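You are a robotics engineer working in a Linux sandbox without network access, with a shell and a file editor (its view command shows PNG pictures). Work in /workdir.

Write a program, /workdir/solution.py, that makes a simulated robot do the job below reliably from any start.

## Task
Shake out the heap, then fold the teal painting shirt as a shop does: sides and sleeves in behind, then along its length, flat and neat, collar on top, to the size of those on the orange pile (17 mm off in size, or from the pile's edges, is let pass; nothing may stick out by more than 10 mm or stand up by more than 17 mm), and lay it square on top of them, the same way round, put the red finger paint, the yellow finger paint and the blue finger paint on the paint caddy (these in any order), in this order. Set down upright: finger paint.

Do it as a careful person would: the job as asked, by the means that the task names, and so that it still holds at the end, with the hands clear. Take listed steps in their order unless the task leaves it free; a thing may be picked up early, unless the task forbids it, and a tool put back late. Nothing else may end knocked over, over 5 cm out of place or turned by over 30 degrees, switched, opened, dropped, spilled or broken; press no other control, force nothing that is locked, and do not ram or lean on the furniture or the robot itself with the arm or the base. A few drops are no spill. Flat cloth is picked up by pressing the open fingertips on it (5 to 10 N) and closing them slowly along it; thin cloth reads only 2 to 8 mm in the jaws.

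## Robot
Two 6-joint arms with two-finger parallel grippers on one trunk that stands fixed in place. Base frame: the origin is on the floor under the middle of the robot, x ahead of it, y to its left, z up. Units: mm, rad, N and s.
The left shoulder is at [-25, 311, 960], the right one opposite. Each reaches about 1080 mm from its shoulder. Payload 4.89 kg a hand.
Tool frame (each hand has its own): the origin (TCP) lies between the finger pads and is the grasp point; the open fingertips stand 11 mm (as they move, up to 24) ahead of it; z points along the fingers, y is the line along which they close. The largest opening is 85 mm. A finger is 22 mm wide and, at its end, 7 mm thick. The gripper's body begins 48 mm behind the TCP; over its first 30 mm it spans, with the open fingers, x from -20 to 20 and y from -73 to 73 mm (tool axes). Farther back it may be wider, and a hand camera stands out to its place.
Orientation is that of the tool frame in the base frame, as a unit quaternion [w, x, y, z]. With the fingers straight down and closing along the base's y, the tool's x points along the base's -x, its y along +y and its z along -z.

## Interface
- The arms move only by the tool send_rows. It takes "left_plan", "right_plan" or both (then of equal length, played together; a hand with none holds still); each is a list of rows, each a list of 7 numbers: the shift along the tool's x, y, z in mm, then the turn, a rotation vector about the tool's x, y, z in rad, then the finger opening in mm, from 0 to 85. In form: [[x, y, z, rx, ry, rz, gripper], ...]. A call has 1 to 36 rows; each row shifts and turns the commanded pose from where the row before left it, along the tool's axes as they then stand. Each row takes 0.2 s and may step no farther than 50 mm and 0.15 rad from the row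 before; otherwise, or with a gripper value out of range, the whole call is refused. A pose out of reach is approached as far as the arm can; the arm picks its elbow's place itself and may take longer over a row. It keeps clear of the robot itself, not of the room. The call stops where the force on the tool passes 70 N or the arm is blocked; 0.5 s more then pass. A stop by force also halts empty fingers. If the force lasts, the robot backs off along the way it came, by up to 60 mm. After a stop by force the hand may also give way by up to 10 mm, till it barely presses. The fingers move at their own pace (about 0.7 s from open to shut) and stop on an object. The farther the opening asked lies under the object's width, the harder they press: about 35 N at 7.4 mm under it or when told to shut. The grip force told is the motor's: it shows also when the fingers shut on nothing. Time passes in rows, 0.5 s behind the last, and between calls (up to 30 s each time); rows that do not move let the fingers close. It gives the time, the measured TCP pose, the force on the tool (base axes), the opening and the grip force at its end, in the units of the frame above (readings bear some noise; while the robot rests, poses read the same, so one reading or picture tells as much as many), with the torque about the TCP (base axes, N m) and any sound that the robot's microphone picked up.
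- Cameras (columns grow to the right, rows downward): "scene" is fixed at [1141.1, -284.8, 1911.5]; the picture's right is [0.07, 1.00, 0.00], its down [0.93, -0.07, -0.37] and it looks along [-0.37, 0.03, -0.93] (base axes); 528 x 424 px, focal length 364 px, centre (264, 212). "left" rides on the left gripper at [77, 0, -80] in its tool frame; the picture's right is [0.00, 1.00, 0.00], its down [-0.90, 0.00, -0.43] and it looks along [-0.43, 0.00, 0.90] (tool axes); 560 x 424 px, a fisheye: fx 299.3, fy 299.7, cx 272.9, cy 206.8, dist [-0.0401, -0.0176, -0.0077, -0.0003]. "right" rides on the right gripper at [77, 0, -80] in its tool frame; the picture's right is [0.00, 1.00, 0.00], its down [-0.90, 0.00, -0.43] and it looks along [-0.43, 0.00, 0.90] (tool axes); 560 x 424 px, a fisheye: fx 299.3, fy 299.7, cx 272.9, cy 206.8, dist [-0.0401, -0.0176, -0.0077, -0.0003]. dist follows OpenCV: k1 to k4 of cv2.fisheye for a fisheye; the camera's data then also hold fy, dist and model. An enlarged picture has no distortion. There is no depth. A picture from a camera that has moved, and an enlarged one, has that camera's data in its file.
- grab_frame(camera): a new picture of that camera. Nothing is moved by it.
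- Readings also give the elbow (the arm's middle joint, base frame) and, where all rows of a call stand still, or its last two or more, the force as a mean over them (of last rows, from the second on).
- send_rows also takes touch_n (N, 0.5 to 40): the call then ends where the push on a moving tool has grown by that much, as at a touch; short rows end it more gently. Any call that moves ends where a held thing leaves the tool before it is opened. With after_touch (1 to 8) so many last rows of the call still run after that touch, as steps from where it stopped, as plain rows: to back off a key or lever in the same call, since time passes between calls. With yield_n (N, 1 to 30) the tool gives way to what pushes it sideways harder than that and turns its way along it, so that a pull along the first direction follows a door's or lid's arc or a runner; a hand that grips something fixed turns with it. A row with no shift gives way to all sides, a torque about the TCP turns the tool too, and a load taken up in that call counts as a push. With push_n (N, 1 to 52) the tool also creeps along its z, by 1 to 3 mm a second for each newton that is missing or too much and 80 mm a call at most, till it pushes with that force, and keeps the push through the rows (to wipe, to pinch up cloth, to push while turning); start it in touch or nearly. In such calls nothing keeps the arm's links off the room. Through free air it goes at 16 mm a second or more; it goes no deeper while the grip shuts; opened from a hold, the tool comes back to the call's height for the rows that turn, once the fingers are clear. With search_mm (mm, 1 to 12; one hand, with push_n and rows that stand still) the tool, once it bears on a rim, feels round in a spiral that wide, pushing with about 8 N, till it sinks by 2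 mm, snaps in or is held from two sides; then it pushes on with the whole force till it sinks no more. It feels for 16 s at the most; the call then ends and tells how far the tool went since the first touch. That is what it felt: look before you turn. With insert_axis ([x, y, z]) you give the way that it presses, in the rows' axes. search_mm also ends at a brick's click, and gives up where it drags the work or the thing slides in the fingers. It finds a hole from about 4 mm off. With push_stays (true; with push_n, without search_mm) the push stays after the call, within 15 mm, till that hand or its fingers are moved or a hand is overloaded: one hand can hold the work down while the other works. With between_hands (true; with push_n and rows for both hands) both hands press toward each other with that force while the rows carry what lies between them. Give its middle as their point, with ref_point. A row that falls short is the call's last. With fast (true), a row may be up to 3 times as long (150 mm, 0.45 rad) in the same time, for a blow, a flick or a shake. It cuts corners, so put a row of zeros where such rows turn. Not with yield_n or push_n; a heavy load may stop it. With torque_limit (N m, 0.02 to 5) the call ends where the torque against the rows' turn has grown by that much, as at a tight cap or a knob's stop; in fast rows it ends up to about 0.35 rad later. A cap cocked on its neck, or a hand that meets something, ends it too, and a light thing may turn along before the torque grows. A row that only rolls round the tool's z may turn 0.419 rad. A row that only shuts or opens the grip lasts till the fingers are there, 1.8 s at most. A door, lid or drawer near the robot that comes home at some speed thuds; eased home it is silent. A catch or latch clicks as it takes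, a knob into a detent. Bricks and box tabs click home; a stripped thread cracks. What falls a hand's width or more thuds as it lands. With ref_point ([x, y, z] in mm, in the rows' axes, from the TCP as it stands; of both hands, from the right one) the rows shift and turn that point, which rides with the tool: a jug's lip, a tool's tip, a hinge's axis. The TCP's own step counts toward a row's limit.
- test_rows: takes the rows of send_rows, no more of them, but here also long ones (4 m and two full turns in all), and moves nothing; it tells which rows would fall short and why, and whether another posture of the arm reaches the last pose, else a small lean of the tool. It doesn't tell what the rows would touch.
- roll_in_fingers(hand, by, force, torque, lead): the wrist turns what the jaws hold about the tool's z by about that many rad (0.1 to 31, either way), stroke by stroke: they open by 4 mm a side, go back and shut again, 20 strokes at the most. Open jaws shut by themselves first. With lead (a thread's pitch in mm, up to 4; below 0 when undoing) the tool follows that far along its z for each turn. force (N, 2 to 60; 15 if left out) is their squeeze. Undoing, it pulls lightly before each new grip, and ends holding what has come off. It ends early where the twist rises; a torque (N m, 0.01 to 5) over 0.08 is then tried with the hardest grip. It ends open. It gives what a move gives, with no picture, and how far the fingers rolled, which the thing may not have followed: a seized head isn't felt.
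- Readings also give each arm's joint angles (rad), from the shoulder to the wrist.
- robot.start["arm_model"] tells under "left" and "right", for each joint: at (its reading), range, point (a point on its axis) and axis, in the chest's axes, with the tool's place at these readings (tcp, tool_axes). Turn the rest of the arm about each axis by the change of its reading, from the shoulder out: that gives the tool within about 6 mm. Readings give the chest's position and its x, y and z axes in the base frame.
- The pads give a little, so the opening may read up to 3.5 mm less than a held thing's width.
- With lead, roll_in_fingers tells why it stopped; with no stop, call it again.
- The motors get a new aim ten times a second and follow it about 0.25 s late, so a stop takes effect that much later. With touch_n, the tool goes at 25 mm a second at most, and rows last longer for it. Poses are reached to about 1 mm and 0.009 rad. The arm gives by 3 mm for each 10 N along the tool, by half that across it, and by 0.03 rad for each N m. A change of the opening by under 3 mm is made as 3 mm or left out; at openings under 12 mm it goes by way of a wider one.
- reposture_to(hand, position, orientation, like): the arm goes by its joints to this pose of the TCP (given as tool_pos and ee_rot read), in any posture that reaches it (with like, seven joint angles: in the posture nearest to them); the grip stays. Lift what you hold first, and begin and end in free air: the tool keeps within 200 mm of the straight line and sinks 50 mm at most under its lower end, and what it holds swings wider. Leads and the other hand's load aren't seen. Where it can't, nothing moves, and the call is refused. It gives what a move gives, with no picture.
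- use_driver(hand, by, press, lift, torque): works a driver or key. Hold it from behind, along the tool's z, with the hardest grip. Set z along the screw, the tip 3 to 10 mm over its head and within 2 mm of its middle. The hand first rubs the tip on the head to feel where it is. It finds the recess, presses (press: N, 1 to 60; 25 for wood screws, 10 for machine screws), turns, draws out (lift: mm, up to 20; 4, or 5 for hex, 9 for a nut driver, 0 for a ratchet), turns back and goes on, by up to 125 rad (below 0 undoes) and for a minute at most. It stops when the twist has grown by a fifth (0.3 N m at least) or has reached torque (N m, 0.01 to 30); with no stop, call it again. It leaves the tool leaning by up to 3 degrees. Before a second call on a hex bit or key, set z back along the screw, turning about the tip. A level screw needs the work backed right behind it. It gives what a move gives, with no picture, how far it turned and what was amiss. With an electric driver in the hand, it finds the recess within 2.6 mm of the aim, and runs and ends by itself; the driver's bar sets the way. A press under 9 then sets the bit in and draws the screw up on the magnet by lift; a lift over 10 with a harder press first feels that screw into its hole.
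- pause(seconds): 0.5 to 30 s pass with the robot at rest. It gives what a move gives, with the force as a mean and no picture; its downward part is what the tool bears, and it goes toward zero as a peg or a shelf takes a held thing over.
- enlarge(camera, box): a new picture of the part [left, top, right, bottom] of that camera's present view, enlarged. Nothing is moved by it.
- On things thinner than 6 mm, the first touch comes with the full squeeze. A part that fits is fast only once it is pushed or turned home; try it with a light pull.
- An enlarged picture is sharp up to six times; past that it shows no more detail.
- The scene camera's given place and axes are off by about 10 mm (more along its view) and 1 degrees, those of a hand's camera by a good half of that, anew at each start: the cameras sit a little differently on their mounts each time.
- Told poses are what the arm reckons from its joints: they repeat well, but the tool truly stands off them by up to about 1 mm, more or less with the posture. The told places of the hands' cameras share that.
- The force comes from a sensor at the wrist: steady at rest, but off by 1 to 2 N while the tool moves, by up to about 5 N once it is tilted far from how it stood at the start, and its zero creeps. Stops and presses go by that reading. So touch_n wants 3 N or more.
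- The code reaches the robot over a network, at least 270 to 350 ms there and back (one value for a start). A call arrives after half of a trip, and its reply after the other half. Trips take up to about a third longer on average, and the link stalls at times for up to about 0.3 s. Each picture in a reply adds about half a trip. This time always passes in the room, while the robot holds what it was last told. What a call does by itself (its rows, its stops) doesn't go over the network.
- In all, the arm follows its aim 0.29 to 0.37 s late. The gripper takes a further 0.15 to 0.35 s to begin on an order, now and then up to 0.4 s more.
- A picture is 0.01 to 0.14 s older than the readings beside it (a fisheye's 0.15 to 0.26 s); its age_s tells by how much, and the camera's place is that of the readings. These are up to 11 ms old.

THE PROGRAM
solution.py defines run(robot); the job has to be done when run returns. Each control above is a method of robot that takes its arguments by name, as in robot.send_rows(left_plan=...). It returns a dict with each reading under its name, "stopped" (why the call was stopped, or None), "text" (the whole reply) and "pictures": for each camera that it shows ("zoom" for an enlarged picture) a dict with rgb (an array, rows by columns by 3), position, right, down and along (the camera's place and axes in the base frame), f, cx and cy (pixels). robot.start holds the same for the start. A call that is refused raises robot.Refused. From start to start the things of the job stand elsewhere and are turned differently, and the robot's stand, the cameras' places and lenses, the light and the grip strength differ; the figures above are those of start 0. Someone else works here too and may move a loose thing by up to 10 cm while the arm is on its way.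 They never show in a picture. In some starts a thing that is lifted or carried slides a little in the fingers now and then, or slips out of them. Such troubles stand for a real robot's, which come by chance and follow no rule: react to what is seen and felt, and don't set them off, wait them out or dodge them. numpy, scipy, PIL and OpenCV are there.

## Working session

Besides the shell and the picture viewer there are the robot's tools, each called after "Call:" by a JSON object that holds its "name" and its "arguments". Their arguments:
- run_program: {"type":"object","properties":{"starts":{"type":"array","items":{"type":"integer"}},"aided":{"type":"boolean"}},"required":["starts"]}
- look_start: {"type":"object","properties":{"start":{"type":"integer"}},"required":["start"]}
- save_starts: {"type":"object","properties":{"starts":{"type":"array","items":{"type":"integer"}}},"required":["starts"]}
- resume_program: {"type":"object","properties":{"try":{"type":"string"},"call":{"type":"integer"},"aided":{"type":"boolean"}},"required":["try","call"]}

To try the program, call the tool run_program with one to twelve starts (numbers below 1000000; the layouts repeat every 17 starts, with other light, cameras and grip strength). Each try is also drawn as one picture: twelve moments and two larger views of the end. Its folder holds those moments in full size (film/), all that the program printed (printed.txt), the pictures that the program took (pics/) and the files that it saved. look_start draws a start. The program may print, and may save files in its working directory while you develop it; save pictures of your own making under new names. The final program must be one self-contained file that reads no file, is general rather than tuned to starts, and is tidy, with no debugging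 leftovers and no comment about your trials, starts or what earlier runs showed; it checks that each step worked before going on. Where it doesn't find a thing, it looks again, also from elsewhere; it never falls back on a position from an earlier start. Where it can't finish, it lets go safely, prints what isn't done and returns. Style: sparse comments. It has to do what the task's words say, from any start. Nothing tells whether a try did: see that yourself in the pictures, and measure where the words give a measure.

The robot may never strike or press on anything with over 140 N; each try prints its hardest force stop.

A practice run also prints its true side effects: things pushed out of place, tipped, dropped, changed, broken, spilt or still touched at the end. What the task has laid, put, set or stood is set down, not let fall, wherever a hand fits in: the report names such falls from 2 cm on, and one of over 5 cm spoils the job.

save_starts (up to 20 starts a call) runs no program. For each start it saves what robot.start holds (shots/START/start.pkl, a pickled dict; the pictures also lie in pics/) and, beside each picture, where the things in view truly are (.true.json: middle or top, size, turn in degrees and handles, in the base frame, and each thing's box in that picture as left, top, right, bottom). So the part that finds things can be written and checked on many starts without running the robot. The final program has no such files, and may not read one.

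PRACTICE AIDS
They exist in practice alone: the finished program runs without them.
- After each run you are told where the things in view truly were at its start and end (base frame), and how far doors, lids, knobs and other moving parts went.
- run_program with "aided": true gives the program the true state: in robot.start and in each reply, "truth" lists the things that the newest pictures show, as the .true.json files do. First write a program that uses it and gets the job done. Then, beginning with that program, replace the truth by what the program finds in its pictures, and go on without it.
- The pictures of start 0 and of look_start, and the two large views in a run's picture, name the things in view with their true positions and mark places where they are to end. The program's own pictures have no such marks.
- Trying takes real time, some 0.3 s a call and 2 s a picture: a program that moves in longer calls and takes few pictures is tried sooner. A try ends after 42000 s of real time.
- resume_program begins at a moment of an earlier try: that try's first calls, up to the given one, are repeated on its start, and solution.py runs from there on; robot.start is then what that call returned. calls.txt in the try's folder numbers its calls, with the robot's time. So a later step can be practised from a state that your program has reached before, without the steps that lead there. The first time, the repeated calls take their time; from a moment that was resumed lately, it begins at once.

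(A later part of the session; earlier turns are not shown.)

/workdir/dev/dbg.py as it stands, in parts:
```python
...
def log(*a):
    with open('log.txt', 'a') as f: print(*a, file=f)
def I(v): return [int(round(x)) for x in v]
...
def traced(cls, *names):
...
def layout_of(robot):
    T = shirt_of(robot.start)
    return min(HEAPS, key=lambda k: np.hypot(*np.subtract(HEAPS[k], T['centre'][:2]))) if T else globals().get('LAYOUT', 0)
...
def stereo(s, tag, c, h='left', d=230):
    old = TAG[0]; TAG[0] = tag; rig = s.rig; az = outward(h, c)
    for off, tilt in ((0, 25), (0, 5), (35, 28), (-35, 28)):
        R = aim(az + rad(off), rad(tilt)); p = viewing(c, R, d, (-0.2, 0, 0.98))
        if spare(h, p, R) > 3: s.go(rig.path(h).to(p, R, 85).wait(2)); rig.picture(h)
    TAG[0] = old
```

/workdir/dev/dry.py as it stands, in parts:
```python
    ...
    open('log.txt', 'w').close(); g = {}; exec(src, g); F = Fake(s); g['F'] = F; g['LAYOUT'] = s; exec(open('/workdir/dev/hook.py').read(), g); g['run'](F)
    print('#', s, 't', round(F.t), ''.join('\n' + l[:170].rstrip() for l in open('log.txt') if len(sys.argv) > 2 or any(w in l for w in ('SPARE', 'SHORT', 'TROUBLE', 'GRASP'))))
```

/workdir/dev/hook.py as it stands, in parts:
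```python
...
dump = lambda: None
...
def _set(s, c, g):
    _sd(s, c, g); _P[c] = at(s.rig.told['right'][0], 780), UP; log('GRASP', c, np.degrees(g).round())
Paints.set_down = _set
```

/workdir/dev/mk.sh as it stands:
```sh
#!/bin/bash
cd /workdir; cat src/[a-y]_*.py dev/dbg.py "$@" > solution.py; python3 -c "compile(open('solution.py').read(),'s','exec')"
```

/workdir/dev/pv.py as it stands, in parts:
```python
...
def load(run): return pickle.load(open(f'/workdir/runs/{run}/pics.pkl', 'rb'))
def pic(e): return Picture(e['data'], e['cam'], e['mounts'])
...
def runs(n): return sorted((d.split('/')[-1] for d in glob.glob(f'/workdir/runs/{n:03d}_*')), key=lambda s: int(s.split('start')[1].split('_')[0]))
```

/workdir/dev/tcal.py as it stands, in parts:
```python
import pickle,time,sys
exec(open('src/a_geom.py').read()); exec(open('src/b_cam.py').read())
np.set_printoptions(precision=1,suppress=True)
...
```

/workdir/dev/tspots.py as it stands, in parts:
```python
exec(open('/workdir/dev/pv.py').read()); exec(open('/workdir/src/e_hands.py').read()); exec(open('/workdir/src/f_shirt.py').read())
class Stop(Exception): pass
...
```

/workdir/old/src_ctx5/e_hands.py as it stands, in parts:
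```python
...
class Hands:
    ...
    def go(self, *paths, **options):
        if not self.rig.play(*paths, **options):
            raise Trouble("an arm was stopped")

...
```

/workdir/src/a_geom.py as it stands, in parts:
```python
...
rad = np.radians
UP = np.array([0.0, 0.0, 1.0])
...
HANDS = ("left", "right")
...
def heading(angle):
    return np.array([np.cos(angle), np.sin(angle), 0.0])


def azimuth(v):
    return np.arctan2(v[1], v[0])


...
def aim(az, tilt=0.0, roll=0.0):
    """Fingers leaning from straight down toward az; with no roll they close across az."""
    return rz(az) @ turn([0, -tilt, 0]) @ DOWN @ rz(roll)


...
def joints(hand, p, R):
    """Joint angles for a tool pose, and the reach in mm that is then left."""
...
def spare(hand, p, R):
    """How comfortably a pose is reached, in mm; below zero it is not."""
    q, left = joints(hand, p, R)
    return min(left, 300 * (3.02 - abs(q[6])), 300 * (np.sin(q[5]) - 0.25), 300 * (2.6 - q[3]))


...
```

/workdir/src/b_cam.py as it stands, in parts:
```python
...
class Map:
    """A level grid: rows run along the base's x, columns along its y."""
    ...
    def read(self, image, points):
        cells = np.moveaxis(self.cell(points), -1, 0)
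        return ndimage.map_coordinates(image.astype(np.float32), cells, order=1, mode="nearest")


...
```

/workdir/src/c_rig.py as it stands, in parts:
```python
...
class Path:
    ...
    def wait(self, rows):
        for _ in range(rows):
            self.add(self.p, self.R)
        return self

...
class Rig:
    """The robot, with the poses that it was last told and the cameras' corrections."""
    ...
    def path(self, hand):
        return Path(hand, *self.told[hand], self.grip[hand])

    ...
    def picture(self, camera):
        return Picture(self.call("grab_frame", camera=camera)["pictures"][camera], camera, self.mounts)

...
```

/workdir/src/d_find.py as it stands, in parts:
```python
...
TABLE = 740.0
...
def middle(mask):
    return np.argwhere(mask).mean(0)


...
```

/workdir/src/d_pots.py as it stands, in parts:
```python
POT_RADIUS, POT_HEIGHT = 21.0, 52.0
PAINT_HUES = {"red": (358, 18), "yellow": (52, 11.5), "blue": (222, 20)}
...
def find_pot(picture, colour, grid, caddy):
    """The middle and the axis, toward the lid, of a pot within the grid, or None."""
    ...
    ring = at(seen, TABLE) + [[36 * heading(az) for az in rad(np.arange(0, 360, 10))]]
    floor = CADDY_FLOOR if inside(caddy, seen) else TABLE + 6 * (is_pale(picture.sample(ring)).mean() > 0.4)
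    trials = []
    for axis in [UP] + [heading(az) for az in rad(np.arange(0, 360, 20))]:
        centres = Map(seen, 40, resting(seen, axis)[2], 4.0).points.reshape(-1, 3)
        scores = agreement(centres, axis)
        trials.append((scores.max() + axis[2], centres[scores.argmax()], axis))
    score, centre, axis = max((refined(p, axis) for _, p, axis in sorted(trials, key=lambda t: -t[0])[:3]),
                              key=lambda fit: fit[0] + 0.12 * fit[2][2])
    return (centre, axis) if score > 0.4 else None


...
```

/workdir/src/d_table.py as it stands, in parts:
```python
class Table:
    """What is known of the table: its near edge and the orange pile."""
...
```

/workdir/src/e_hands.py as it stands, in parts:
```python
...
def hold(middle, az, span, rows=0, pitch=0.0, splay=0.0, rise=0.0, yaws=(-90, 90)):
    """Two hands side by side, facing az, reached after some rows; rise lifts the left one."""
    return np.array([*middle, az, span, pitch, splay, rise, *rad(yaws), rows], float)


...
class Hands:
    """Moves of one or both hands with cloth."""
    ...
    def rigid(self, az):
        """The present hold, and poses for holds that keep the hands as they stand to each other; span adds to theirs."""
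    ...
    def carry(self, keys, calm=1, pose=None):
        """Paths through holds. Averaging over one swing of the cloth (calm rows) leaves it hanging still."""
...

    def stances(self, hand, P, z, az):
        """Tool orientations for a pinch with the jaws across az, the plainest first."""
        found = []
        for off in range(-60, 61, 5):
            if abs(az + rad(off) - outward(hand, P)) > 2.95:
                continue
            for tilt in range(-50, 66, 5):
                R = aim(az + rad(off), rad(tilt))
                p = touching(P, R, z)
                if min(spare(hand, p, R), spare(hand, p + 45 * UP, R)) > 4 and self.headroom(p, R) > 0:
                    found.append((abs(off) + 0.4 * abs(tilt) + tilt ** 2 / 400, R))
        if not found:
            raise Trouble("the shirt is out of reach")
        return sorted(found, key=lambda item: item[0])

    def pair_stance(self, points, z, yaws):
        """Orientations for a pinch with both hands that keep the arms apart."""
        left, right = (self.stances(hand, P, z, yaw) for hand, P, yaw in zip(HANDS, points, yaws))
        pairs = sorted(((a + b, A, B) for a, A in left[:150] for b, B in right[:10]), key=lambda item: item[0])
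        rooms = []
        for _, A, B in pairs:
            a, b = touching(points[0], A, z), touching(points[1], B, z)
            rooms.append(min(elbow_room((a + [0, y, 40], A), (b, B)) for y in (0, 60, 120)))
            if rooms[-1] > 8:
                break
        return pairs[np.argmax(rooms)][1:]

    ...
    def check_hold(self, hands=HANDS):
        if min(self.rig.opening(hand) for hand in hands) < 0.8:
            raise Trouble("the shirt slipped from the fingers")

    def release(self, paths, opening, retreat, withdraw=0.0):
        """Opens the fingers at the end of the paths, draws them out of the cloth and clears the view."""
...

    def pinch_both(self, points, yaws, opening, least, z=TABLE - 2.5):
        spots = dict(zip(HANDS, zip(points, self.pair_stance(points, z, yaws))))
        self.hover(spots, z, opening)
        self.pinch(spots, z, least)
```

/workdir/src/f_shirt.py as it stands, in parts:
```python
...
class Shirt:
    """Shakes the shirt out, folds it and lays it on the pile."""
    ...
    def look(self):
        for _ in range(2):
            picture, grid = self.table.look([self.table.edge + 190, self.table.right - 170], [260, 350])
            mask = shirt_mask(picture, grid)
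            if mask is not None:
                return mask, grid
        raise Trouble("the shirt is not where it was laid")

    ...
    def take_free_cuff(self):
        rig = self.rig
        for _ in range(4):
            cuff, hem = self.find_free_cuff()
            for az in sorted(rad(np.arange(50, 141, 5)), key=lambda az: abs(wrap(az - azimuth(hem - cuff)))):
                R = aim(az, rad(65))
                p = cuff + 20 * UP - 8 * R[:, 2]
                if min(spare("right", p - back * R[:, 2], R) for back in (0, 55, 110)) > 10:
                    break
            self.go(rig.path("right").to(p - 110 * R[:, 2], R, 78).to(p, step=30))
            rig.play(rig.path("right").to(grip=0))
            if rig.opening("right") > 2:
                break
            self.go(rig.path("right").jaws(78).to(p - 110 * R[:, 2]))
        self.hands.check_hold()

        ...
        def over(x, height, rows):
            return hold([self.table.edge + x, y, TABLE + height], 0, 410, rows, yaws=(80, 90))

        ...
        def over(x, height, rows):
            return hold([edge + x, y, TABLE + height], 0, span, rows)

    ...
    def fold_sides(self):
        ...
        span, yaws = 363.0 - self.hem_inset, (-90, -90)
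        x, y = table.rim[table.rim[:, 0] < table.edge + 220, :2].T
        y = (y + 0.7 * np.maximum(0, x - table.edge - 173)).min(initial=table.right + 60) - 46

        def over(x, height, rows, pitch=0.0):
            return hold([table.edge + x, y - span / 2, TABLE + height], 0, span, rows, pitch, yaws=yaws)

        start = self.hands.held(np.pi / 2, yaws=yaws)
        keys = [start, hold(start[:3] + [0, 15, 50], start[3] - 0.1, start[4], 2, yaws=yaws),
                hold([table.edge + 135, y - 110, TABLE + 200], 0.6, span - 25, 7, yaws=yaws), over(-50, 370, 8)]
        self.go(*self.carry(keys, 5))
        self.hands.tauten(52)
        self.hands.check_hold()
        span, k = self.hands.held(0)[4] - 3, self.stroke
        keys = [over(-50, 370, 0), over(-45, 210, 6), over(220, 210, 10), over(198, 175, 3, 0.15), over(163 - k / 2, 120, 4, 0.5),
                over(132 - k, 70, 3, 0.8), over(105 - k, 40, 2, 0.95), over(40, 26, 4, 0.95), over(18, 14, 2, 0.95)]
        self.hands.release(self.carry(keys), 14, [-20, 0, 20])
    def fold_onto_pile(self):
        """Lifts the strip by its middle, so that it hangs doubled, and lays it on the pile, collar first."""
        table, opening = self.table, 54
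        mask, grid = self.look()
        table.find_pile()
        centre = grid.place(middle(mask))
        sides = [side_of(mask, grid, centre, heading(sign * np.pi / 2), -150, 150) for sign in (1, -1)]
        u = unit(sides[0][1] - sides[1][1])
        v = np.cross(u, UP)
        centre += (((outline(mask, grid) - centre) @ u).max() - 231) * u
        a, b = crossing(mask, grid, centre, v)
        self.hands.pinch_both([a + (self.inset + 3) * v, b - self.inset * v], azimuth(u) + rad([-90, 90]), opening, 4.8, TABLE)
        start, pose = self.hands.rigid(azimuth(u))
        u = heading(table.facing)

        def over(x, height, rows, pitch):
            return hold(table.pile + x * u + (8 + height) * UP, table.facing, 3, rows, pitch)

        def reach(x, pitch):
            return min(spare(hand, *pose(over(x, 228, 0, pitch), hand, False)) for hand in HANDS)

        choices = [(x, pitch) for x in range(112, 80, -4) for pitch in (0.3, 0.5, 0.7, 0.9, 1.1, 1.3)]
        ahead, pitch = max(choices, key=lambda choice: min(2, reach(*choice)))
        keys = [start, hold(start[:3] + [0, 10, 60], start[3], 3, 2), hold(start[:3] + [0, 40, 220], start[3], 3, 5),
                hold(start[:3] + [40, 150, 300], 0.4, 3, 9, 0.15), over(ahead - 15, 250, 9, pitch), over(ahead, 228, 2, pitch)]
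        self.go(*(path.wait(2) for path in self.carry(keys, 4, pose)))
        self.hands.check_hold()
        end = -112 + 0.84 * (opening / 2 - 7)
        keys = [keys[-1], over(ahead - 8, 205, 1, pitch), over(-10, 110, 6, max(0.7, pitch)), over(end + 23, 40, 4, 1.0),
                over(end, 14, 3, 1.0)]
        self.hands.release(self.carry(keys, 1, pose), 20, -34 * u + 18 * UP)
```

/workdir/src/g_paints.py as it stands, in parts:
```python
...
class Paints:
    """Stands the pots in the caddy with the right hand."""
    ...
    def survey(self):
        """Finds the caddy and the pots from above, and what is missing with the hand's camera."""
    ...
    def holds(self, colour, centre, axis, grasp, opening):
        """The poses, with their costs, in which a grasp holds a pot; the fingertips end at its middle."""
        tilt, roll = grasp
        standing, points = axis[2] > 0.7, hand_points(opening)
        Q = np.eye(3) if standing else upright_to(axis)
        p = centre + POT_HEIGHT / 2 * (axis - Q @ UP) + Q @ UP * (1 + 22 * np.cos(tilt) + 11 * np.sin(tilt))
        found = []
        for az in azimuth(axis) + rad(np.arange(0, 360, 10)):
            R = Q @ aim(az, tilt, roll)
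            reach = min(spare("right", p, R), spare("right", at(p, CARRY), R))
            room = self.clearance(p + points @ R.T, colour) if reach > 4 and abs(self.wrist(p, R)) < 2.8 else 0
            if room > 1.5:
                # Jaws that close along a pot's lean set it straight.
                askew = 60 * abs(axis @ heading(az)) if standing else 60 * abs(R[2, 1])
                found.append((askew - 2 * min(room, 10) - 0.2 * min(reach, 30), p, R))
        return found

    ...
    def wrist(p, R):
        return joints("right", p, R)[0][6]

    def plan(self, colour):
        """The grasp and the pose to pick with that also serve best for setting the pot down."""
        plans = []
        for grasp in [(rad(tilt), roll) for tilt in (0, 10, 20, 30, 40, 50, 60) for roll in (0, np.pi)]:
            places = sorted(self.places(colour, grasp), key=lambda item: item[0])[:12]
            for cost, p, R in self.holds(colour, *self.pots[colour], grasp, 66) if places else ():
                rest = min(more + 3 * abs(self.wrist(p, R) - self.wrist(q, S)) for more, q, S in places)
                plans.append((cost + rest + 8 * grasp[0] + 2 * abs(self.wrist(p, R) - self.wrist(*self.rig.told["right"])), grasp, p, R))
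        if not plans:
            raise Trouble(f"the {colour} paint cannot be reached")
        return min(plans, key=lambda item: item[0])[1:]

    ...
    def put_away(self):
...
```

Call:
{"name": "run_program", "arguments": {"starts": [141,143], "aided": true}}

```text
start 141: the program ran to its end; ended at 33 s after 19 calls; force stops 0; side effects: none; picture: runs/025_start141/film.png
truly, at the start (base frame, mm): teal painting shirt middle [789.0, 138.0, 772.0], its own corners (two of the hem, then the upper outer ends) [[702.0, 131.0, 742.0], [781.0, 143.0, 741.0], [828.0, 35.0, 741.0], [738.0, 217.0, 741.0]], the middle of its top edge [876.0, 103.0, 742.0], 21% lying open; finger paint middle [776.0, -796.0, 772.0], turned -80.0 degrees; paint caddy middle [929.0, -868.0, 761.0], turned -69.0 degrees; finger paint middle [773.0, -866.0, 772.0], turned -163.0 degrees; finger paint middle [595.0, -793.0, 759.0], turned 88.0 degrees
truly, at the end (base frame, mm): teal painting shirt middle [789.0, 138.0, 772.0], its own corners (two of the hem, then the upper outer ends) [[702.0, 131.0, 742.0], [781.0, 143.0, 741.0], [828.0, 35.0, 741.0], [738.0, 217.0, 741.0]], the middle of its top edge [876.0, 103.0, 742.0], 21% lying open; finger paint middle [776.0, -796.0, 772.0], turned -80.0 degrees; paint caddy middle [929.0, -868.0, 761.0], turned -69.0 degrees; finger paint middle [773.0, -866.0, 772.0], turned -163.0 degrees; finger paint middle [595.0, -793.0, 759.0], turned 88.0 degrees; paint board middle [796.0, -838.0, 743.0], turned -97.0 degrees; folded painting shirt middle [837.0, -130.0, 771.0], turned -61.0 degrees; folded painting shirt middle [849.0, -136.0, 750.0], turned -64.0 degrees
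an arm was stopped

start 143: the program ran to its end; ended at 124 s after 61 calls; force stops 0; side effects: none; picture: runs/025_start143/film.png
truly, at the start (base frame, mm): teal painting shirt middle [791.0, 491.0, 772.0], its own corners (two of the hem, then the upper outer ends) [[707.0, 469.0, 742.0], [783.0, 494.0, 741.0], [847.0, 396.0, 741.0], [728.0, 560.0, 741.0]], the middle of its top edge [883.0, 470.0, 742.0], 20% lying open; finger paint middle [820.0, -420.0, 772.0], turned 118.0 degrees; paint caddy middle [992.0, -460.0, 761.0], turned -66.0 degrees; finger paint middle [828.0, -525.0, 772.0], turned 102.0 degrees; finger paint middle [718.0, -490.0, 772.0], turned 100.0 degrees; paint board middle [861.0, -464.0, 743.0], turned -75.0 degrees
truly, at the end (base frame, mm): teal painting shirt middle [791.0, 491.0, 772.0], its own corners (two of the hem, then the upper outer ends) [[707.0, 469.0, 742.0], [783.0, 494.0, 741.0], [847.0, 396.0, 741.0], [728.0, 560.0, 741.0]], the middle of its top edge [883.0, 470.0, 742.0], 20% lying open; finger paint middle [1007.0, -425.0, 777.0], turned 127.0 degrees; paint caddy middle [992.0, -460.0, 761.0], turned -66.0 degrees; finger paint middle [980.0, -497.0, 777.0], turned 107.0 degrees; finger paint middle [1030.0, -475.0, 777.0], turned 99.0 degrees; paint board middle [861.0, -464.0, 743.0], turned -75.0 degrees; folded painting shirt middle [901.0, 204.0, 771.0], turned -76.0 degrees; folded painting shirt middle [915.0, 205.0, 750.0], turned -79.0 degrees
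all in
```

```bash
cd /workdir && for s in 141 143; do tail -n 6 runs/025_start$s/log.txt | cut -c1-500; done
```

```text
== pick
17 send r5 t=32.0 |r[556,-775,910]F[2,-2,2]o66.4
   SHORT pick [[573, -794, 880]]
     q [-1.073, 0.986, 0.0, 2.168, 4.761, 0.991, -2.688] want [-1.06  1.45  0.    1.26 -0.85  1.   -2.27] left [ 0.57  0.72 -0.21]
      right hand would fall short: row 1 (row 1: joint 4 at its end (1 is at the shoulder); short by 39.0 mm and 0.925 rad; another posture of the arm reaches the last pose)
TROUBLE an arm was stopped
56 send r2 t=112.3 |r[980,-496,872]F[0,-2,-2]o41.6
57 send r4 t=116.2 stopped in row 8 (right hand): the force on the tool changed by as muc|r[980,-497,804]F[0,-1,-1]o41.6
58 send r1 t=117.7 |r[980,-496,804]F[0,-1,-2]o52.4
59 send r2 t=120.2 |r[980,-498,879]F[-1,-1,-1]o52.4
60 send r2 t=123.9 |l[541,223,960]F[0,0,0]o85.3|r[572,-388,962]F[0,0,0]o52.4
pots {'red': ([1009, -426, 778], 4), 'yellow': ([982, -499, 777], 0), 'blue': ([1033, -477, 777], 0)} caddy [994, -461, 776] 114
```

```bash
cd /workdir && cat > /tmp/b.py <<'E'
exec(open('/workdir/dev/pv.py').read())
np.set_printoptions(precision=2,suppress=True)
for r in runs(24)+runs(25):
    for e in load(r):
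        if e['tag']=='pick':
            p=pic(e); T=e['truth']; cad=(np.array([2000,0,0]),0); t=min([t for t in T if 'finger' in t['name']],key=lambda t:np.linalg.norm((t['centre']-e['told']['right'][0])[:2]))
            for k in PAINT_HUES:
                x=find_pot(p,k,Map(t['centre'],30,790,3.0),cad)
                if x is not None and np.linalg.norm(x[0]-t['centre'])<45: print(r[-3:],k[0],(x[0]-t['centre']).round(),round(np.degrees(np.arccos(x[1][2]))),end=' | ')
    print()
for e in load('024_start143'):
    if e['tag']=='pick': print(joints('right',*e['told']['right']))
E
python3 /tmp/b.py
```

```text
136 b [-5. -1.  4.] 3 | 136 r [-0.  0.  0.] 1 | 136 y [-0.  0.  1.] 3 | 
137 b [1. 1. 0.] 0 | 137 b [1. 1. 0.] 0 | 137 y [ 2. -0.  0.] 1 | 137 y [ 2. -1.  3.] 8 | 137 r [2. 1. 0.] 0 | 
139 b [-2. -1.  1.] 1 | 139 r [-1. -2.  0.] 0 | 139 y [-0. -0.  0.] 0 | 139 r [-1. -2.  0.] 0 | 

142 b [-1. -2.  2.] 5 | 142 r [-1.  1.  0.] 0 | 142 y [-1.  0.  0.] 1 | 
143 b [ 1. -0.  0.] 0 | 
144 b [-1. -0.  0.] 0 | 144 y [-1.  0.  0.] 0 | 144 y [-0.  1.  0.] 0 | 144 r [-1.  1.  0.] 0 | 

148 b [1. 0. 0.] 0 | 148 r [0. 0. 0.] 0 | 148 y [ 1. -0.  0.] 1 | 
149 b [-0. -2.  0.] 0 | 149 b [-0. -0.  1.] 1 | 149 r [-0. -3.  0.] 0 | 149 y [ 0. -1.  0.] 1 | 
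150 b [-1.  0.  0.] 0 | 150 y [ 1. -0.  0.] 0 | 150 r [-0. -1.  0.] 0 | 150 r [0. 0. 0.] 0 | 
152 b [-0.  1.  0.] 0 | 152 y [2. 3. 0.] 0 | 152 r [-1.  1.  0.] 0 | 

143 b [ 0. -0.  0.] 0 | 143 r [ 0. -0.  0.] 0 | 143 y [ 0. -2.  1.] 2 | 
(array([-0.32,  0.45,  0.  ,  1.87,  2.67,  1.53, -0.1 ]), np.float64(331.32255006116196))
```

```bash
cd /workdir && python3 - <<'E'
def sub(f,a,b):
    s=open(f).read(); assert s.count(a)==1,(f,a,s.count(a)); open(f,'w').write(s.replace(a,b))
sub('src/d_pots.py','fit[0] + 0.12 * fit[2][2]','fit[0] + 0.2 * fit[2][2]')
sub('src/a_geom.py','300 * (2.6 - q[3]))','300 * (2.6 - q[3]), 300 * (4.7 - q[4]))')
sub('src/g_paints.py','if reach > 4 and abs(self.wrist(p, R)) < 2.8 else 0','if reach > 4 and R[2, 2] < -0.4 and abs(self.wrist(p, R)) < 2.8 else 0')
E
cat > dev/e15.py <<'E'
STEPS = 'hang_by_cuff take_free_cuff shake_and_spread turn_over fold_sides fold_onto_pile'.split()
traced(Table, 'survey'); traced(Shirt, *STEPS, 'find_free_cuff'); traced(Paints, 'pick', 'set_down', 'follow_caddy')
_ps = Paints.survey
def _s(self):
    TAG[0] = 'psurvey'; _ps(self); log('pots', {c: (I(p), round(np.degrees(np.arccos(min(1, a[2]))))) for c, (p, a) in self.pots.items()}, 'caddy', I(self.caddy[0]), round(np.degrees(self.caddy[1])))
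Paints.survey = _s
_hold = Hands.check_hold
def _ch(self, hands=HANDS):
    if TAG[0] in STEPS[2:] and self.rig.told['left'][0][2] > 950: self.rig.picture('scene')
    _hold(self, hands)
Hands.check_hold = _ch
PAINT = (5, 11, 0)
def run(robot):
    rig = Rig(robot); t = Table(rig); s = Shirt(rig, t)
    try:
        t.survey(); log('edge', t.edge, 'right', round(t.right), 'pile', I(t.pile), round(np.degrees(t.facing), 1))
        for name in STEPS: getattr(s, name)()
        TAG[0] = 'end'; t.look(t.pile, 200); stereo(s, 'packet3d', t.pile + 30 * UP)
    except Trouble as e:
        log('TROUBLE', e); TAG[0] = 'trouble'; rig.picture('scene'); dump(); return
    try:
        if layout_of(robot) in PAINT: Paints(rig, t).put_away()
    except Trouble as e: log('TROUBLE', e); TAG[0] = 'trouble'; rig.picture('scene')
    finally: dump()
E
python3 - <<'E'
s=open('/workdir/dev/hook.py').read()
s+='''
_rg = Hands.rigid
def _rigid(h, az):
    st, pose = _rg(h, az); log('GRASP tilts', [round(np.degrees(np.arccos(-R[2, 2] * .9999))) for p, R in h.rig.told.values()]); return st, pose
Hands.rigid = _rigid
_carry = Hands.carry
def _c(h, keys, calm=1, pose=None):
    if pose and calm > 1: log('GRASP ahead', round((keys[-1][:3] - h.table.pile) @ heading(h.table.facing)), 'pitch', keys[-1][5], [round(spare(k, *pose(keys[-1], k, False))) for k in HANDS])
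    return _carry(h, keys, calm, pose)
Hands.carry = _c
'''
open('/workdir/dev/hook.py','w').write(s)
E
dev/mk.sh dev/e15.py && time python3 dev/dry.py all 2>&1 | tr '\n' ' ' | sed 's/# /\n/g; s/GRASP//g; s/all in//g; s/SPARE/\n   SPARE/g'
```

```text
0 t 236   tilts [25, 15]  ahead 112 pitch 0.5 [27, 46]  blue [ 30. 180.]  red [ 20. 180.]  yellow [20.  0.] 
1 t 162     
   SPARE gap fold_sides -4 3 / 21 [715, -135, 809] [907, -161, 809]  tilts [25, 15]  ahead 84 pitch 1.3 [134, -21]    
   SPARE fold_onto_pile right 29 / 32 -21 [993, 158, 1014] [ 0.47  1.55  0.    0.    2.85  1.75 -1.45] -21    
   SPARE fold_onto_pile right 0 / 34 -14 [985, 158, 991] [ 0.48  1.57  0.    0.    2.88  1.76 -1.45] -14 
2 t 161     
   SPARE gap fold_sides -6 3 / 21 [663, -179, 810] [855, -204, 810]  tilts [25, 15]  ahead 100 pitch 1.1 [141, 4] 
3 t 160   tilts [45, 1]  ahead 100 pitch 1.3 [4, 86] 
4 t 162     
   SPARE gap fold_sides -4 3 / 21 [663, -149, 810] [855, -176, 810]  tilts [25, 15]  ahead 92 pitch 1.3 [165, 4] 
5 t 239   tilts [50, 1]  ahead 112 pitch 0.3 [34, 13]  blue [ 30. 180.]  yellow [40.  0.]  red [ 30. 180.] 
6 t 159   tilts [45, 1]  ahead 112 pitch 0.7 [37, 43] 
7 t 161     
   SPARE gap fold_sides -4 3 / 21 [715, -141, 809] [907, -166, 809]  tilts [25, 15]  ahead 84 pitch 1.3 [175, -15]    
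   SPARE fold_onto_pile right 29 / 32 -15 [987, 176, 1014] [ 0.43  1.55  0.    0.    2.85  1.48 -1.52] -15    
   SPARE fold_onto_pile right 0 / 34 -7 [979, 174, 991] [ 0.43  1.57  0.    0.    2.88  1.48 -1.52] -7 
8 t 162   tilts [25, 15]  ahead 112 pitch 0.5 [3, 37] 
9 t 161   tilts [25, 15]  ahead 112 pitch 0.9 [27, 94] 
10 t 158   tilts [25, 15]  ahead 112 pitch 0.9 [58, 10] 
11 t 162   tilts [30, 15]  ahead 112 pitch 0.7 [38, 138] TROUBLE the blue paint cannot be reached 
12 t 160   tilts [25, 15]  ahead 112 pitch 0.3 [6, 9] 
13 t 162     
   SPARE gap fold_sides -3 3 / 21 [715, -111, 809] [907, -138, 809]  tilts [25, 15]  ahead 84 pitch 1.3 [169, -16]    
   SPARE fold_onto_pile right 29 / 32 -16 [974, 184, 1014] [ 0.49  1.55  0.    0.    2.85  1.69 -1.47] -16    
   SPARE fold_onto_pile right 0 / 34 -9 [966, 184, 991] [ 0.49  1.57  0.    0.    2.88  1.7  -1.46] -9 
14 t 161   tilts [25, 15]  ahead 112 pitch 0.5 [13, 17] 
15 t 158   tilts [25, 15]  ahead 104 pitch 1.1 [101, 2] 
16 t 161     
   SPARE gap fold_sides -4 3 / 21 [715, -133, 809] [907, -158, 809]  tilts [25, 15]  ahead 84 pitch 1.1 [84, -38]    
   SPARE fold_onto_pile right 29 / 32 -35 [989, 148, 1016] [ 0.52  1.52  0.    0.    2.71  2.03 -1.21] -35    
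   SPARE fold_onto_pile right 0 / 35 -29 [981, 150, 993] [ 0.53  1.54  0.    0.    2.71  2.04 -1.21] -29 
real	0m44.385s
user	0m43.675s
sys	0m0.720s
```

```bash
cd /workdir && cat dev/pk2.py; for r in 20 22 23; do python3 dev/pk2.py $r 2>&1 | cut -c1-150; done; grep -h "pitch" runs/022_*/log.txt runs/023_*/log.txt; for s in 102 103 104 109 110 112 113 116; do echo $s $(grep -h "^edge" runs/020_start$s/log.txt) $(grep -A40 "== fold_onto" runs/020_start$s/log.txt | grep -E "r\[[0-9]+,-?[0-9]+,10[0-9][0-9]" | head -1 | cut -c1-110); done
```

```text
exec(open('/workdir/dev/pv.py').read())
n = int(sys.argv[1]); ims = []; sel = sys.argv[2].split(',') if len(sys.argv) > 2 and sys.argv[2] != '-' else None
for r in runs(n):
    if sel and r.split('start')[1] not in sel: continue
    E = load(r); es = [e for e in E if e['tag'] == 'end' and e['zoom']]
    if not es: continue
    e = es[-1]; T = teal(e); P = [t for x in E for t in (x['truth'] or []) if 'folded' in t['name'] and t['centre'][2] > 765][-1]
    c = at(P['centre'], 786); yaw = [v for k, v in P.items() if 'turn' in k or 'yaw' in k][0]; Rz = rz(rad(yaw + 90))
    g = Map([0, 0], [150, 140], 0, 0.8); rgb = pic(e).sample(g.points @ Rz.T + c)
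    m = ndimage.binary_fill_holes(blobs(opened(is_teal(rgb) | is_pale(rgb) & (hsv(rgb)[2] > .6) & hull(blobs(opened(is_teal(rgb), 2))[0]), 2))[0]); O = outline(m, g)
    X = [crossing(m, g, np.array([x, 0, 0.]), heading(np.pi / 2)) for x in (-85, -40, 10, 60)]
    C = (np.array(T['own_corners'] + [T['neck']]) - c) @ Rz
    print(r[9:], f"x {O[:,0].min():.0f}..{O[:,0].max():.0f} y {O[:,1].min():.0f}..{O[:,1].max():.0f} size {np.ptp(O[:,0]):.0f}x{np.ptp(O[:,1]):.0f} L", [x and round(x[1][1]) for x in X], 'R', [x and round(x[0][1]) for x in X], 'top', T['top_z'], 'h0 h1 n', *[(round(a), round(b), round(z + 786)) for a, b, z in C[[0, 1, 4]]])
    im = label(rgb[::-1, ::-1].copy(), f"{r[9:]} top {T['top_z']}"); d = ImageDraw.Draw(im)
    d.rectangle([*px(g, np.array([114.5, 94.5])), *px(g, np.array([-114.5, -94.5]))], outline='yellow')
    ims.append(im)
mont(ims, 4 if len(ims) > 10 else 5, '/workdir/pics/st.png', 1.0)
102 x -113..112 y -86..130 size 226x216 L [94, 105, 121, 129] R [-85, -85, -83, -79] top 819.0 h0 h1 n (47, 111, 742) (77, -33, 802) (99, 8, 783)
103 x -109..115 y -99..122 size 224x221 L [91, 99, 115, 117] R [-81, -85, -89, -95] top 826.0 h0 h1 n (41, 92, 779) (61, -33, 785) (93, -15, 784)
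104 x -112..124 y -118..110 size 236x227 L [92, 95, 102, 109] R [-89, -100, -109, -117] top 819.0 h0 h1 n (58, 79, 795) (70, -50, 789) (109, 3, 783)
107 x -112..114 y -94..111 size 226x205 L [95, 104, 111, 107] R [-81, -87, -89, -57] top 831.0 h0 h1 n (64, -22, 783) (63, -43, 786) (102, 38, 787)
109 x -112..112 y -104..115 size 223x219 L [89, 97, 108, 113] R [-82, -84, -93, -101] top 824.0 h0 h1 n (60, 74, 787) (57, -40, 787) (95, -1, 783)
110 x -112..123 y -102..97 size 234x198 L [77, 82, 93, 97] R [-83, -94, -93, -100] top 832.0 h0 h1 n (52, -5, 785) (72, -25, 783) (110, 5, 783)
112 x -113..120 y -97..123 size 233x220 L [91, 103, 121, 113] R [-86, -91, -89, -96] top 826.0 h0 h1 n (64, 71, 785) (72, -48, 792) (107, 3, 783)
113 x -103..128 y -90..118 size 230x208 L [81, 94, 110, 118] R [-83, -89, -89, -86] top 823.0 h0 h1 n (46, 106, 770) (95, -53, 786) (116, 12, 780)
116 x -108..124 y -98..118 size 232x217 L [84, 91, 107, 118] R [-89, -89, -89, -95] top 826.0 h0 h1 n (65, 96, 790) (65, -44, 799) (106, 3, 783)
104 x -112..115 y -102..105 size 226x207 L [94, 94, 101, 105] R [-87, -95, -101, -102] top 827.0 h0 h1 n (52, 68, 793) (53, -52, 788) (88, 8, 787)
104 x -110..123 y -104..102 size 233x206 L [94, 96, 98, 102] R [-88, -92, -102, -104] top 820.0 h0 h1 n (69, 75, 795) (74, -62, 785) (109, 1, 784)
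pitch 0.7 50
pitch 1.1 96
102 edge 593.0 right -135 pile [892, -35, 774] -0.2 68 send r155 t=180.1 |l[997,32,1025]F[-2,0,-1]o4.8|r[998,-102,1027]F[-1,1,0]o5.1 T[994,62,817][1014,-74,818][9
103 edge 641.0 right 91 pile [928, 200, 774] -0.0 67 send r153 t=179.7 |l[973,251,1023]F[0,-1,0]o5.5|r[971,146,1016]F[0,0,-1]o5.5 T[984,299,841][1007,170,816][9
104 edge 591.0 right 78 pile [908, 173, 774] 5.2 68 send r92 t=177.9 |l[980,230,1023]F[1,0,1]o6.4|r[990,127,1017]F[2,-1,2]o6.1 T[1011,257,847][1024,141,824][10
109 edge 641.0 right 94 pile [902, 206, 774] 13.2 69 send r172 t=183.5 |l[946,272,1016]F[-2,-2,0]o5.9|r[969,165,1016]F[1,1,-1]o5.6 T[961,288,828][1003,185,828][
110 edge 590.0 right -129 pile [873, -14, 774] -11.8 76 send r91 t=216.0 |l[986,0,1021]F[-2,-1,0]o3.6|r[971,-73,1027]F[1,-1,0]o4.8 T[962,-35,838][973,-58,819][991,
112 edge 641.0 right 5 pile [900, 125, 774] -9.7 70 send r126 t=183.4 |l[1016,165,1022]F[3,0,1]o5.1|r[995,45,1016]F[-2,2,1]o6.4 T[1037,168,838][1031,55,831][10
113 edge 592.0 right -169 pile [838, -49, 774] -15.1 70 send r154 t=187.2 |l[958,-32,1020]F[-3,-2,-2]o4.4|r[932,-127,1020]F[1,4,1]o4.8 T[979,31,846][972,-141,817][
116 edge 591.0 right -54 pile [887, 71, 774] -15.1 69 send r154 t=185.5 |l[1002,86,1027]F[-1,2,2]o5.2|r[980,-5,1024]F[1,0,2]o6.0 T[1029,128,837][1017,7,849][1003
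```

```bash
cd /workdir && cat > dev/sub.py <<'E'
def sub(f, a, b):
    f = '/workdir/' + f; s = open(f).read(); assert s.count(a) == 1, (f, a, s.count(a)); open(f, 'w').write(s.replace(a, b))
def between(f, a, b, new):
    f = '/workdir/' + f; s = open(f).read(); i = s.index(a); j = s.index(b, i) if b else len(s); open(f, 'w').write(s[:i] + new + s[j:])
E
python3 - <<'E'
exec(open('/workdir/dev/sub.py').read())
S='src/f_shirt.py'; P='src/g_paints.py'
sub(S,'range(112, 80, -4)','range(108, 20, -4)')
sub(S,'.max() - 231) * u','.max() - 225) * u')
sub(S,'end = -112 + 0.84 * (opening / 2 - 7)','end = -94 - 0.15 * max(0, 96 - ahead)')
sub(S,'over(ahead - 8, 205, 1, pitch), over(-10, 110, 6, max(0.7, pitch))','over(ahead - 6, 200, 1, pitch), over(-10, 108, 6, max(0.7, pitch))')
sub(S,'start[3] - 0.1, start[4], 2, yaws=yaws)','start[3] - 0.1, start[4], 2, splay=0.1, yaws=yaws)')
sub(P,'        tilt, roll = grasp\n','        tilt, roll, short = grasp\n')
sub(P,'''        p = centre + POT_HEIGHT / 2 * (axis - Q @ UP) + Q @ UP * (1 + 22 * np.cos(tilt) + 11 * np.sin(tilt))
''','''        lid = centre + POT_HEIGHT / 2 * (axis - Q @ UP) + Q @ UP * (1 + 22 * np.cos(tilt) + 11 * np.sin(tilt))
''')
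sub(P,'            R = Q @ aim(az, tilt, roll)\n','            p, R = lid - short * Q @ heading(az), Q @ aim(az, tilt, roll)\n')
sub(P,'''        plans = []
        for grasp in [(rad(tilt), roll) for''','''        plans, short = [], 0.0 if self.pots[colour][1][2] > 0.7 else 10.0
        for grasp in [(rad(tilt), roll, short) for''')
sub(P,'''        """The poses, with their costs, in which a grasp holds a pot; the fingertips end at its middle."""''','''        """Costs and poses for a grasp (tilt, roll, way short of the axis) whose fingertips end at the pot's middle."""''')
sub('dev/hook.py','np.degrees(g).round()','np.degrees(g[:2]).round()')
E
dev/mk.sh dev/e15.py && time python3 dev/dry.py all 2>&1 | tr '\n' ' ' | sed 's/# /\n/g; s/GRASP//g; s/all in//g; s/SPARE/\n   SPARE/g'
```

```text
0 t 236   tilts [25, 15]  ahead 108 pitch 0.5 [30, 46]  blue [ 30. 180.]  red [ 20. 180.]  yellow [20.  0.] 
1 t 162   tilts [25, 15]  ahead 52 pitch 1.1 [165, 5] 
2 t 161   tilts [25, 15]  ahead 100 pitch 1.1 [141, 4] 
3 t 160   tilts [45, 1]  ahead 100 pitch 1.3 [4, 86] 
4 t 162   tilts [25, 15]  ahead 92 pitch 1.3 [165, 4] 
5 t 246   tilts [55, 1]  ahead 108 pitch 0.3 [58, 18]  blue [30.  0.]  yellow [ 30. 180.]  red [40.  0.] 
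6 t 159   tilts [40, 5]  ahead 108 pitch 0.5 [16, 12] 
7 t 161   tilts [25, 15]  ahead 64 pitch 1.3 [194, 4] 
8 t 162   tilts [25, 15]  ahead 108 pitch 0.5 [7, 37] 
9 t 161   tilts [25, 15]  ahead 108 pitch 0.7 [3, 79] 
10 t 158   tilts [25, 15]  ahead 108 pitch 0.9 [62, 13] 
11 t 239   tilts [25, 15]  ahead 108 pitch 0.5 [6, 110]  blue [ 30. 180.]  red [ 40. 180.]  yellow [30.  0.] 
12 t 160   tilts [25, 15]  ahead 108 pitch 0.3 [9, 13] 
13 t 162   tilts [25, 15]  ahead 60 pitch 1.1 [191, 4] 
14 t 161   tilts [25, 15]  ahead 108 pitch 0.5 [17, 20] 
15 t 158   tilts [25, 15]  ahead 104 pitch 1.1 [101, 2] 
16 t 161   tilts [25, 15]  ahead 24 pitch 1.1 [129, -3]    
   SPARE fold_onto_pile right 29 / 32 0 [931, 165, 1016] [ 0.58  1.5   0.    0.05  2.74  2.08 -1.19] 0 
real	0m54.158s
user	0m52.970s
sys	0m0.723s
```

```bash
cd /workdir && python3 - <<'E'
exec(open('/workdir/dev/sub.py').read())
S='src/f_shirt.py'; H='src/e_hands.py'
sub(H,'def stances(self, hand, P, z, az):','def stances(self, hand, P, z, az, lean=0):')
sub(H,'the plainest first."""','the nearest to a lean (degrees) first."""')
sub(H,'0.4 * abs(tilt) + tilt ** 2 / 400','0.4 * abs(tilt - lean) + (tilt - lean) ** 2 / 400')
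sub(H,'def pair_stance(self, points, z, yaws):','def pair_stance(self, points, z, yaws, lean):')
sub(H,'left, right = (self.stances(hand, P, z, yaw) for hand, P, yaw in zip(HANDS, points, yaws))','left, right = self.stances("left", points[0], z, yaws[0]), self.stances("right", points[1], z, yaws[1], lean)')
sub(H,'least, z=TABLE - 2.5):','least, z=TABLE - 2.5, lean=0):')
sub(H,'self.pair_stance(points, z, yaws)','self.pair_stance(points, z, yaws, lean)')
between(S,'        self.hands.pinch_both([a + (self.inset','        def over(x, height, rows, pitch)','''        # The right hand reaches a far pile better if it pinches leaning the way it will have to stretch.
        lean = 35 if spare("right", table.pile + [85, -65, 230], aim(table.facing, 1.1)) < 0 else 0
        self.hands.pinch_both([a + (self.inset + 3) * v, b - self.inset * v], azimuth(u) + rad([-90, 90]), opening, 4.8, TABLE, lean)
        start, pose = self.hands.rigid(azimuth(u))
        u = heading(table.facing)

''')
between(S,'        keys = [start, hold(start[:3] + [0, 10, 60]','        self.hands.release(self.carry(keys, 1, pose)','''        # What the hands cannot reach is made up by swinging the hanging ends forward as they come down.
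        swing = 1.2 * max(0, 100 - ahead)
        keys = [start, hold(start[:3] + [0, 10, 60], start[3], 3, 2), hold(start[:3] + [0, 40, 220], start[3], 3, 5),
                hold(start[:3] + [40, 150, 300], 0.4, 3, 9, 0.15), over(ahead - swing - 15, 255, 9, pitch),
                over(ahead - swing, 238, 2, pitch)]
        self.go(*(path.wait(2) for path in self.carry(keys, 4, pose)))
        self.hands.check_hold()
        keys = [keys[-1], over(ahead, 230, 2, pitch), over(ahead - 3, 196, 1, pitch), over(-10, 108, 6, max(0.7, pitch)),
                over(-71, 40, 4, 1.0), over(-94, 14, 3, 1.0)]
''')
s=open('/workdir/dev/hook.py').read()
s=s.replace("if pose and calm > 1: log('GRASP ahead', round((keys[-1][:3] - h.table.pile) @ heading(h.table.facing)), 'pitch', keys[-1][5], [round(spare(k, *pose(keys[-1], k, False))) for k in HANDS])","if pose and calm == 1: log('GRASP ahead', round((keys[1][:3] - h.table.pile) @ heading(h.table.facing)), 'pitch', keys[1][5], [round(spare(k, *pose(keys[1], k, False))) for k in HANDS])")
open('/workdir/dev/hook.py','w').write(s)
s=open('/workdir/dev/e15.py').read()
s=s.replace("PAINT = ","""_carry = Hands.carry
def _c(h, keys, calm=1, pose=None):
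    if pose and calm == 1: log('  ahead', round((keys[1][:3] - h.table.pile) @ heading(h.table.facing)), 'pitch', keys[1][5])
    return _carry(h, keys, calm, pose)
Hands.carry = _c
PAINT = """)
open('/workdir/dev/e15.py','w').write(s)
E
dev/mk.sh dev/e15.py && time python3 dev/dry.py all 2>&1 | tr '\n' ' ' | sed 's/# /\n/g; s/GRASP//g; s/all in//g; s/SPARE/\n   SPARE/g'
```

```text
Traceback (most recent call last):   File "/workdir/dev/dry.py", line 24, in <module>     open('log.txt', 'w').close(); g = {}; exec(src, g); F = Fake(s); g['F'] = F; g['LAYOUT'] = s; exec(open('/workdir/dev/hook.py').read(), g); g['run'](F)                                                                                                                                                 ~~~~~~~~^^^   File "<string>", line 1397, in run   File "<string>", line 1349, in f   File "<string>", line 1035, in shake_and_spread   File "<string>", line 36, in _c   File "<string>", line 1390, in _c   File "<string>", line 1390, in _c   File "<string>", line 1390, in _c   [Previous line repeated 992 more times] RecursionError: maximum recursion depth exceeded 
real	0m1.576s
user	0m1.427s
sys	0m0.135s
```

```bash
cd /workdir && python3 - <<'E'
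s=open('/workdir/dev/hook.py').read(); i=s.index('_carry = Hands.carry'); open('/workdir/dev/hook.py','w').write(s[:i])
E
sed -i "s/'TROUBLE', 'GRASP')/'TROUBLE', 'GRASP', 'ahead')/" dev/dry.py
cat > dev/d.sh <<'E'
cd /workdir; python3 dev/dry.py ${1:-all} 2>&1 | tr '\n' ' ' | sed 's/# /\n/g; s/GRASP//g; s/all in//g; s/SPARE/\n   SPARE/g'
E
chmod +x dev/d.sh; dev/d.sh
```

```text
0 t 236   tilts [25, 15]   ahead 108 pitch 0.5  blue [ 30. 180.]  red [ 20. 180.]  yellow [20.  0.] 
1 t 163   tilts [10, 25]    
   SPARE gap fold_onto_pile -10 7 / 32 [697, -59, 963] [792, -63, 965]   ahead 64 pitch 1.1 
2 t 161   tilts [25, 15]   ahead 100 pitch 1.1 
3 t 162   tilts [45, 1]   ahead 100 pitch 1.3 
4 t 163   tilts [1, 35]   ahead 92 pitch 1.1 
5 t 246   tilts [55, 1]   ahead 108 pitch 0.3  blue [30.  0.]  yellow [ 30. 180.]  red [40.  0.] 
6 t 160   tilts [40, 5]   ahead 108 pitch 0.5 
7 t 161   tilts [10, 25]    
   SPARE gap fold_onto_pile -7 7 / 32 [697, -73, 963] [793, -77, 965]   ahead 64 pitch 1.3 
8 t 163   tilts [25, 15]   ahead 108 pitch 0.5 
9 t 162   tilts [25, 15]   ahead 108 pitch 0.7 
10 t 160   tilts [5, 30]    
   SPARE gap fold_onto_pile -3 8 / 32 [698, -145, 983] [797, -155, 985]   ahead 108 pitch 0.7 
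11 t 241   tilts [25, 15]   ahead 108 pitch 0.5  blue [ 30. 180.]  red [ 40. 180.]  yellow [30.  0.] 
12 t 161   tilts [25, 15]   ahead 108 pitch 0.3 
13 t 163   tilts [10, 25]    
   SPARE gap fold_onto_pile -12 8 / 32 [700, -42, 984] [794, -53, 986]   ahead 68 pitch 1.1 
14 t 162   tilts [25, 15]   ahead 108 pitch 0.5 
15 t 159   tilts [5, 30]    
   SPARE gap fold_onto_pile -5 8 / 32 [698, -116, 983] [796, -126, 986]   ahead 108 pitch 1.1 
16 t 162     
   SPARE fold_onto_pile right 9 / 12 1 [792, -64, 851] [ 0.25  1.34  0.    0.09  1.02  1.43 -2.84] 1  tilts [10, 25]    
   SPARE gap fold_onto_pile -12 7 / 32 [697, -24, 963] [792, -28, 965]   ahead 52 pitch 1.1 
```

```bash
cd /workdir && python3 - <<'E'
exec(open('/workdir/dev/sub.py').read())
S='src/f_shirt.py'; H='src/e_hands.py'
sub(H,'def pair_stance(self, points, z, yaws, lean):','def pair_stance(self, points, z, yaws, leans):')
sub(H,'left, right = self.stances("left", points[0], z, yaws[0]), self.stances("right", points[1], z, yaws[1], lean)','left, right = (self.stances(hand, P, z, yaw, lean) for hand, P, yaw, lean in zip(HANDS, points, yaws, leans))')
sub(H,'z=TABLE - 2.5, lean=0):','z=TABLE - 2.5, leans=(0, 0)):')
sub(H,'self.pair_stance(points, z, yaws, lean)','self.pair_stance(points, z, yaws, leans)')
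sub(H,'for back in' if False else '> 4 and self.headroom','> 7 and self.headroom')
sub(S,'lean = 35 if spare("right", table.pile + [85, -65, 230], aim(table.facing, 1.1)) < 0 else 0','leans = (25, 35) if joints("right", table.pile + [50, -60, 230], aim(table.facing, 1.1))[1] < 0 else (0, 0)')
sub(S,'TABLE, lean)','TABLE, leans)')
E
dev/mk.sh dev/e15.py; dev/d.sh
```

```text
0 t 236   tilts [25, 15]   ahead 108 pitch 0.5  blue [ 30. 180.]  red [ 20. 180.]  yellow [20.  0.] 
1 t 163   tilts [25, 25]   ahead 68 pitch 1.1 
2 t 161   tilts [25, 15]   ahead 100 pitch 1.1 
3 t 162   tilts [45, 1]   ahead 100 pitch 1.3 
4 t 163   tilts [25, 15]   ahead 92 pitch 1.3 
5 t 246   tilts [50, 1]   ahead 108 pitch 0.3  blue [30.  0.]  yellow [ 30. 180.]  red [40.  0.] 
6 t 160   tilts [40, 5]   ahead 108 pitch 0.5 
7 t 161   tilts [25, 15]   ahead 64 pitch 1.3 
8 t 163   tilts [25, 15]   ahead 108 pitch 0.5 
9 t 162   tilts [25, 15]   ahead 108 pitch 0.7 
10 t 160   tilts [25, 15]   ahead 108 pitch 0.9 
11 t 241   tilts [30, 15]   ahead 108 pitch 0.5  blue [ 30. 180.]  red [ 40. 180.]  yellow [30.  0.] 
12 t 161   tilts [25, 15]   ahead 108 pitch 0.3 
13 t 163   tilts [25, 25]   ahead 72 pitch 1.3 
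14 t 162   tilts [25, 15]   ahead 108 pitch 0.5 
15 t 159   tilts [25, 15]   ahead 104 pitch 1.1 
16 t 162   tilts [25, 20]   ahead 36 pitch 1.1 
```

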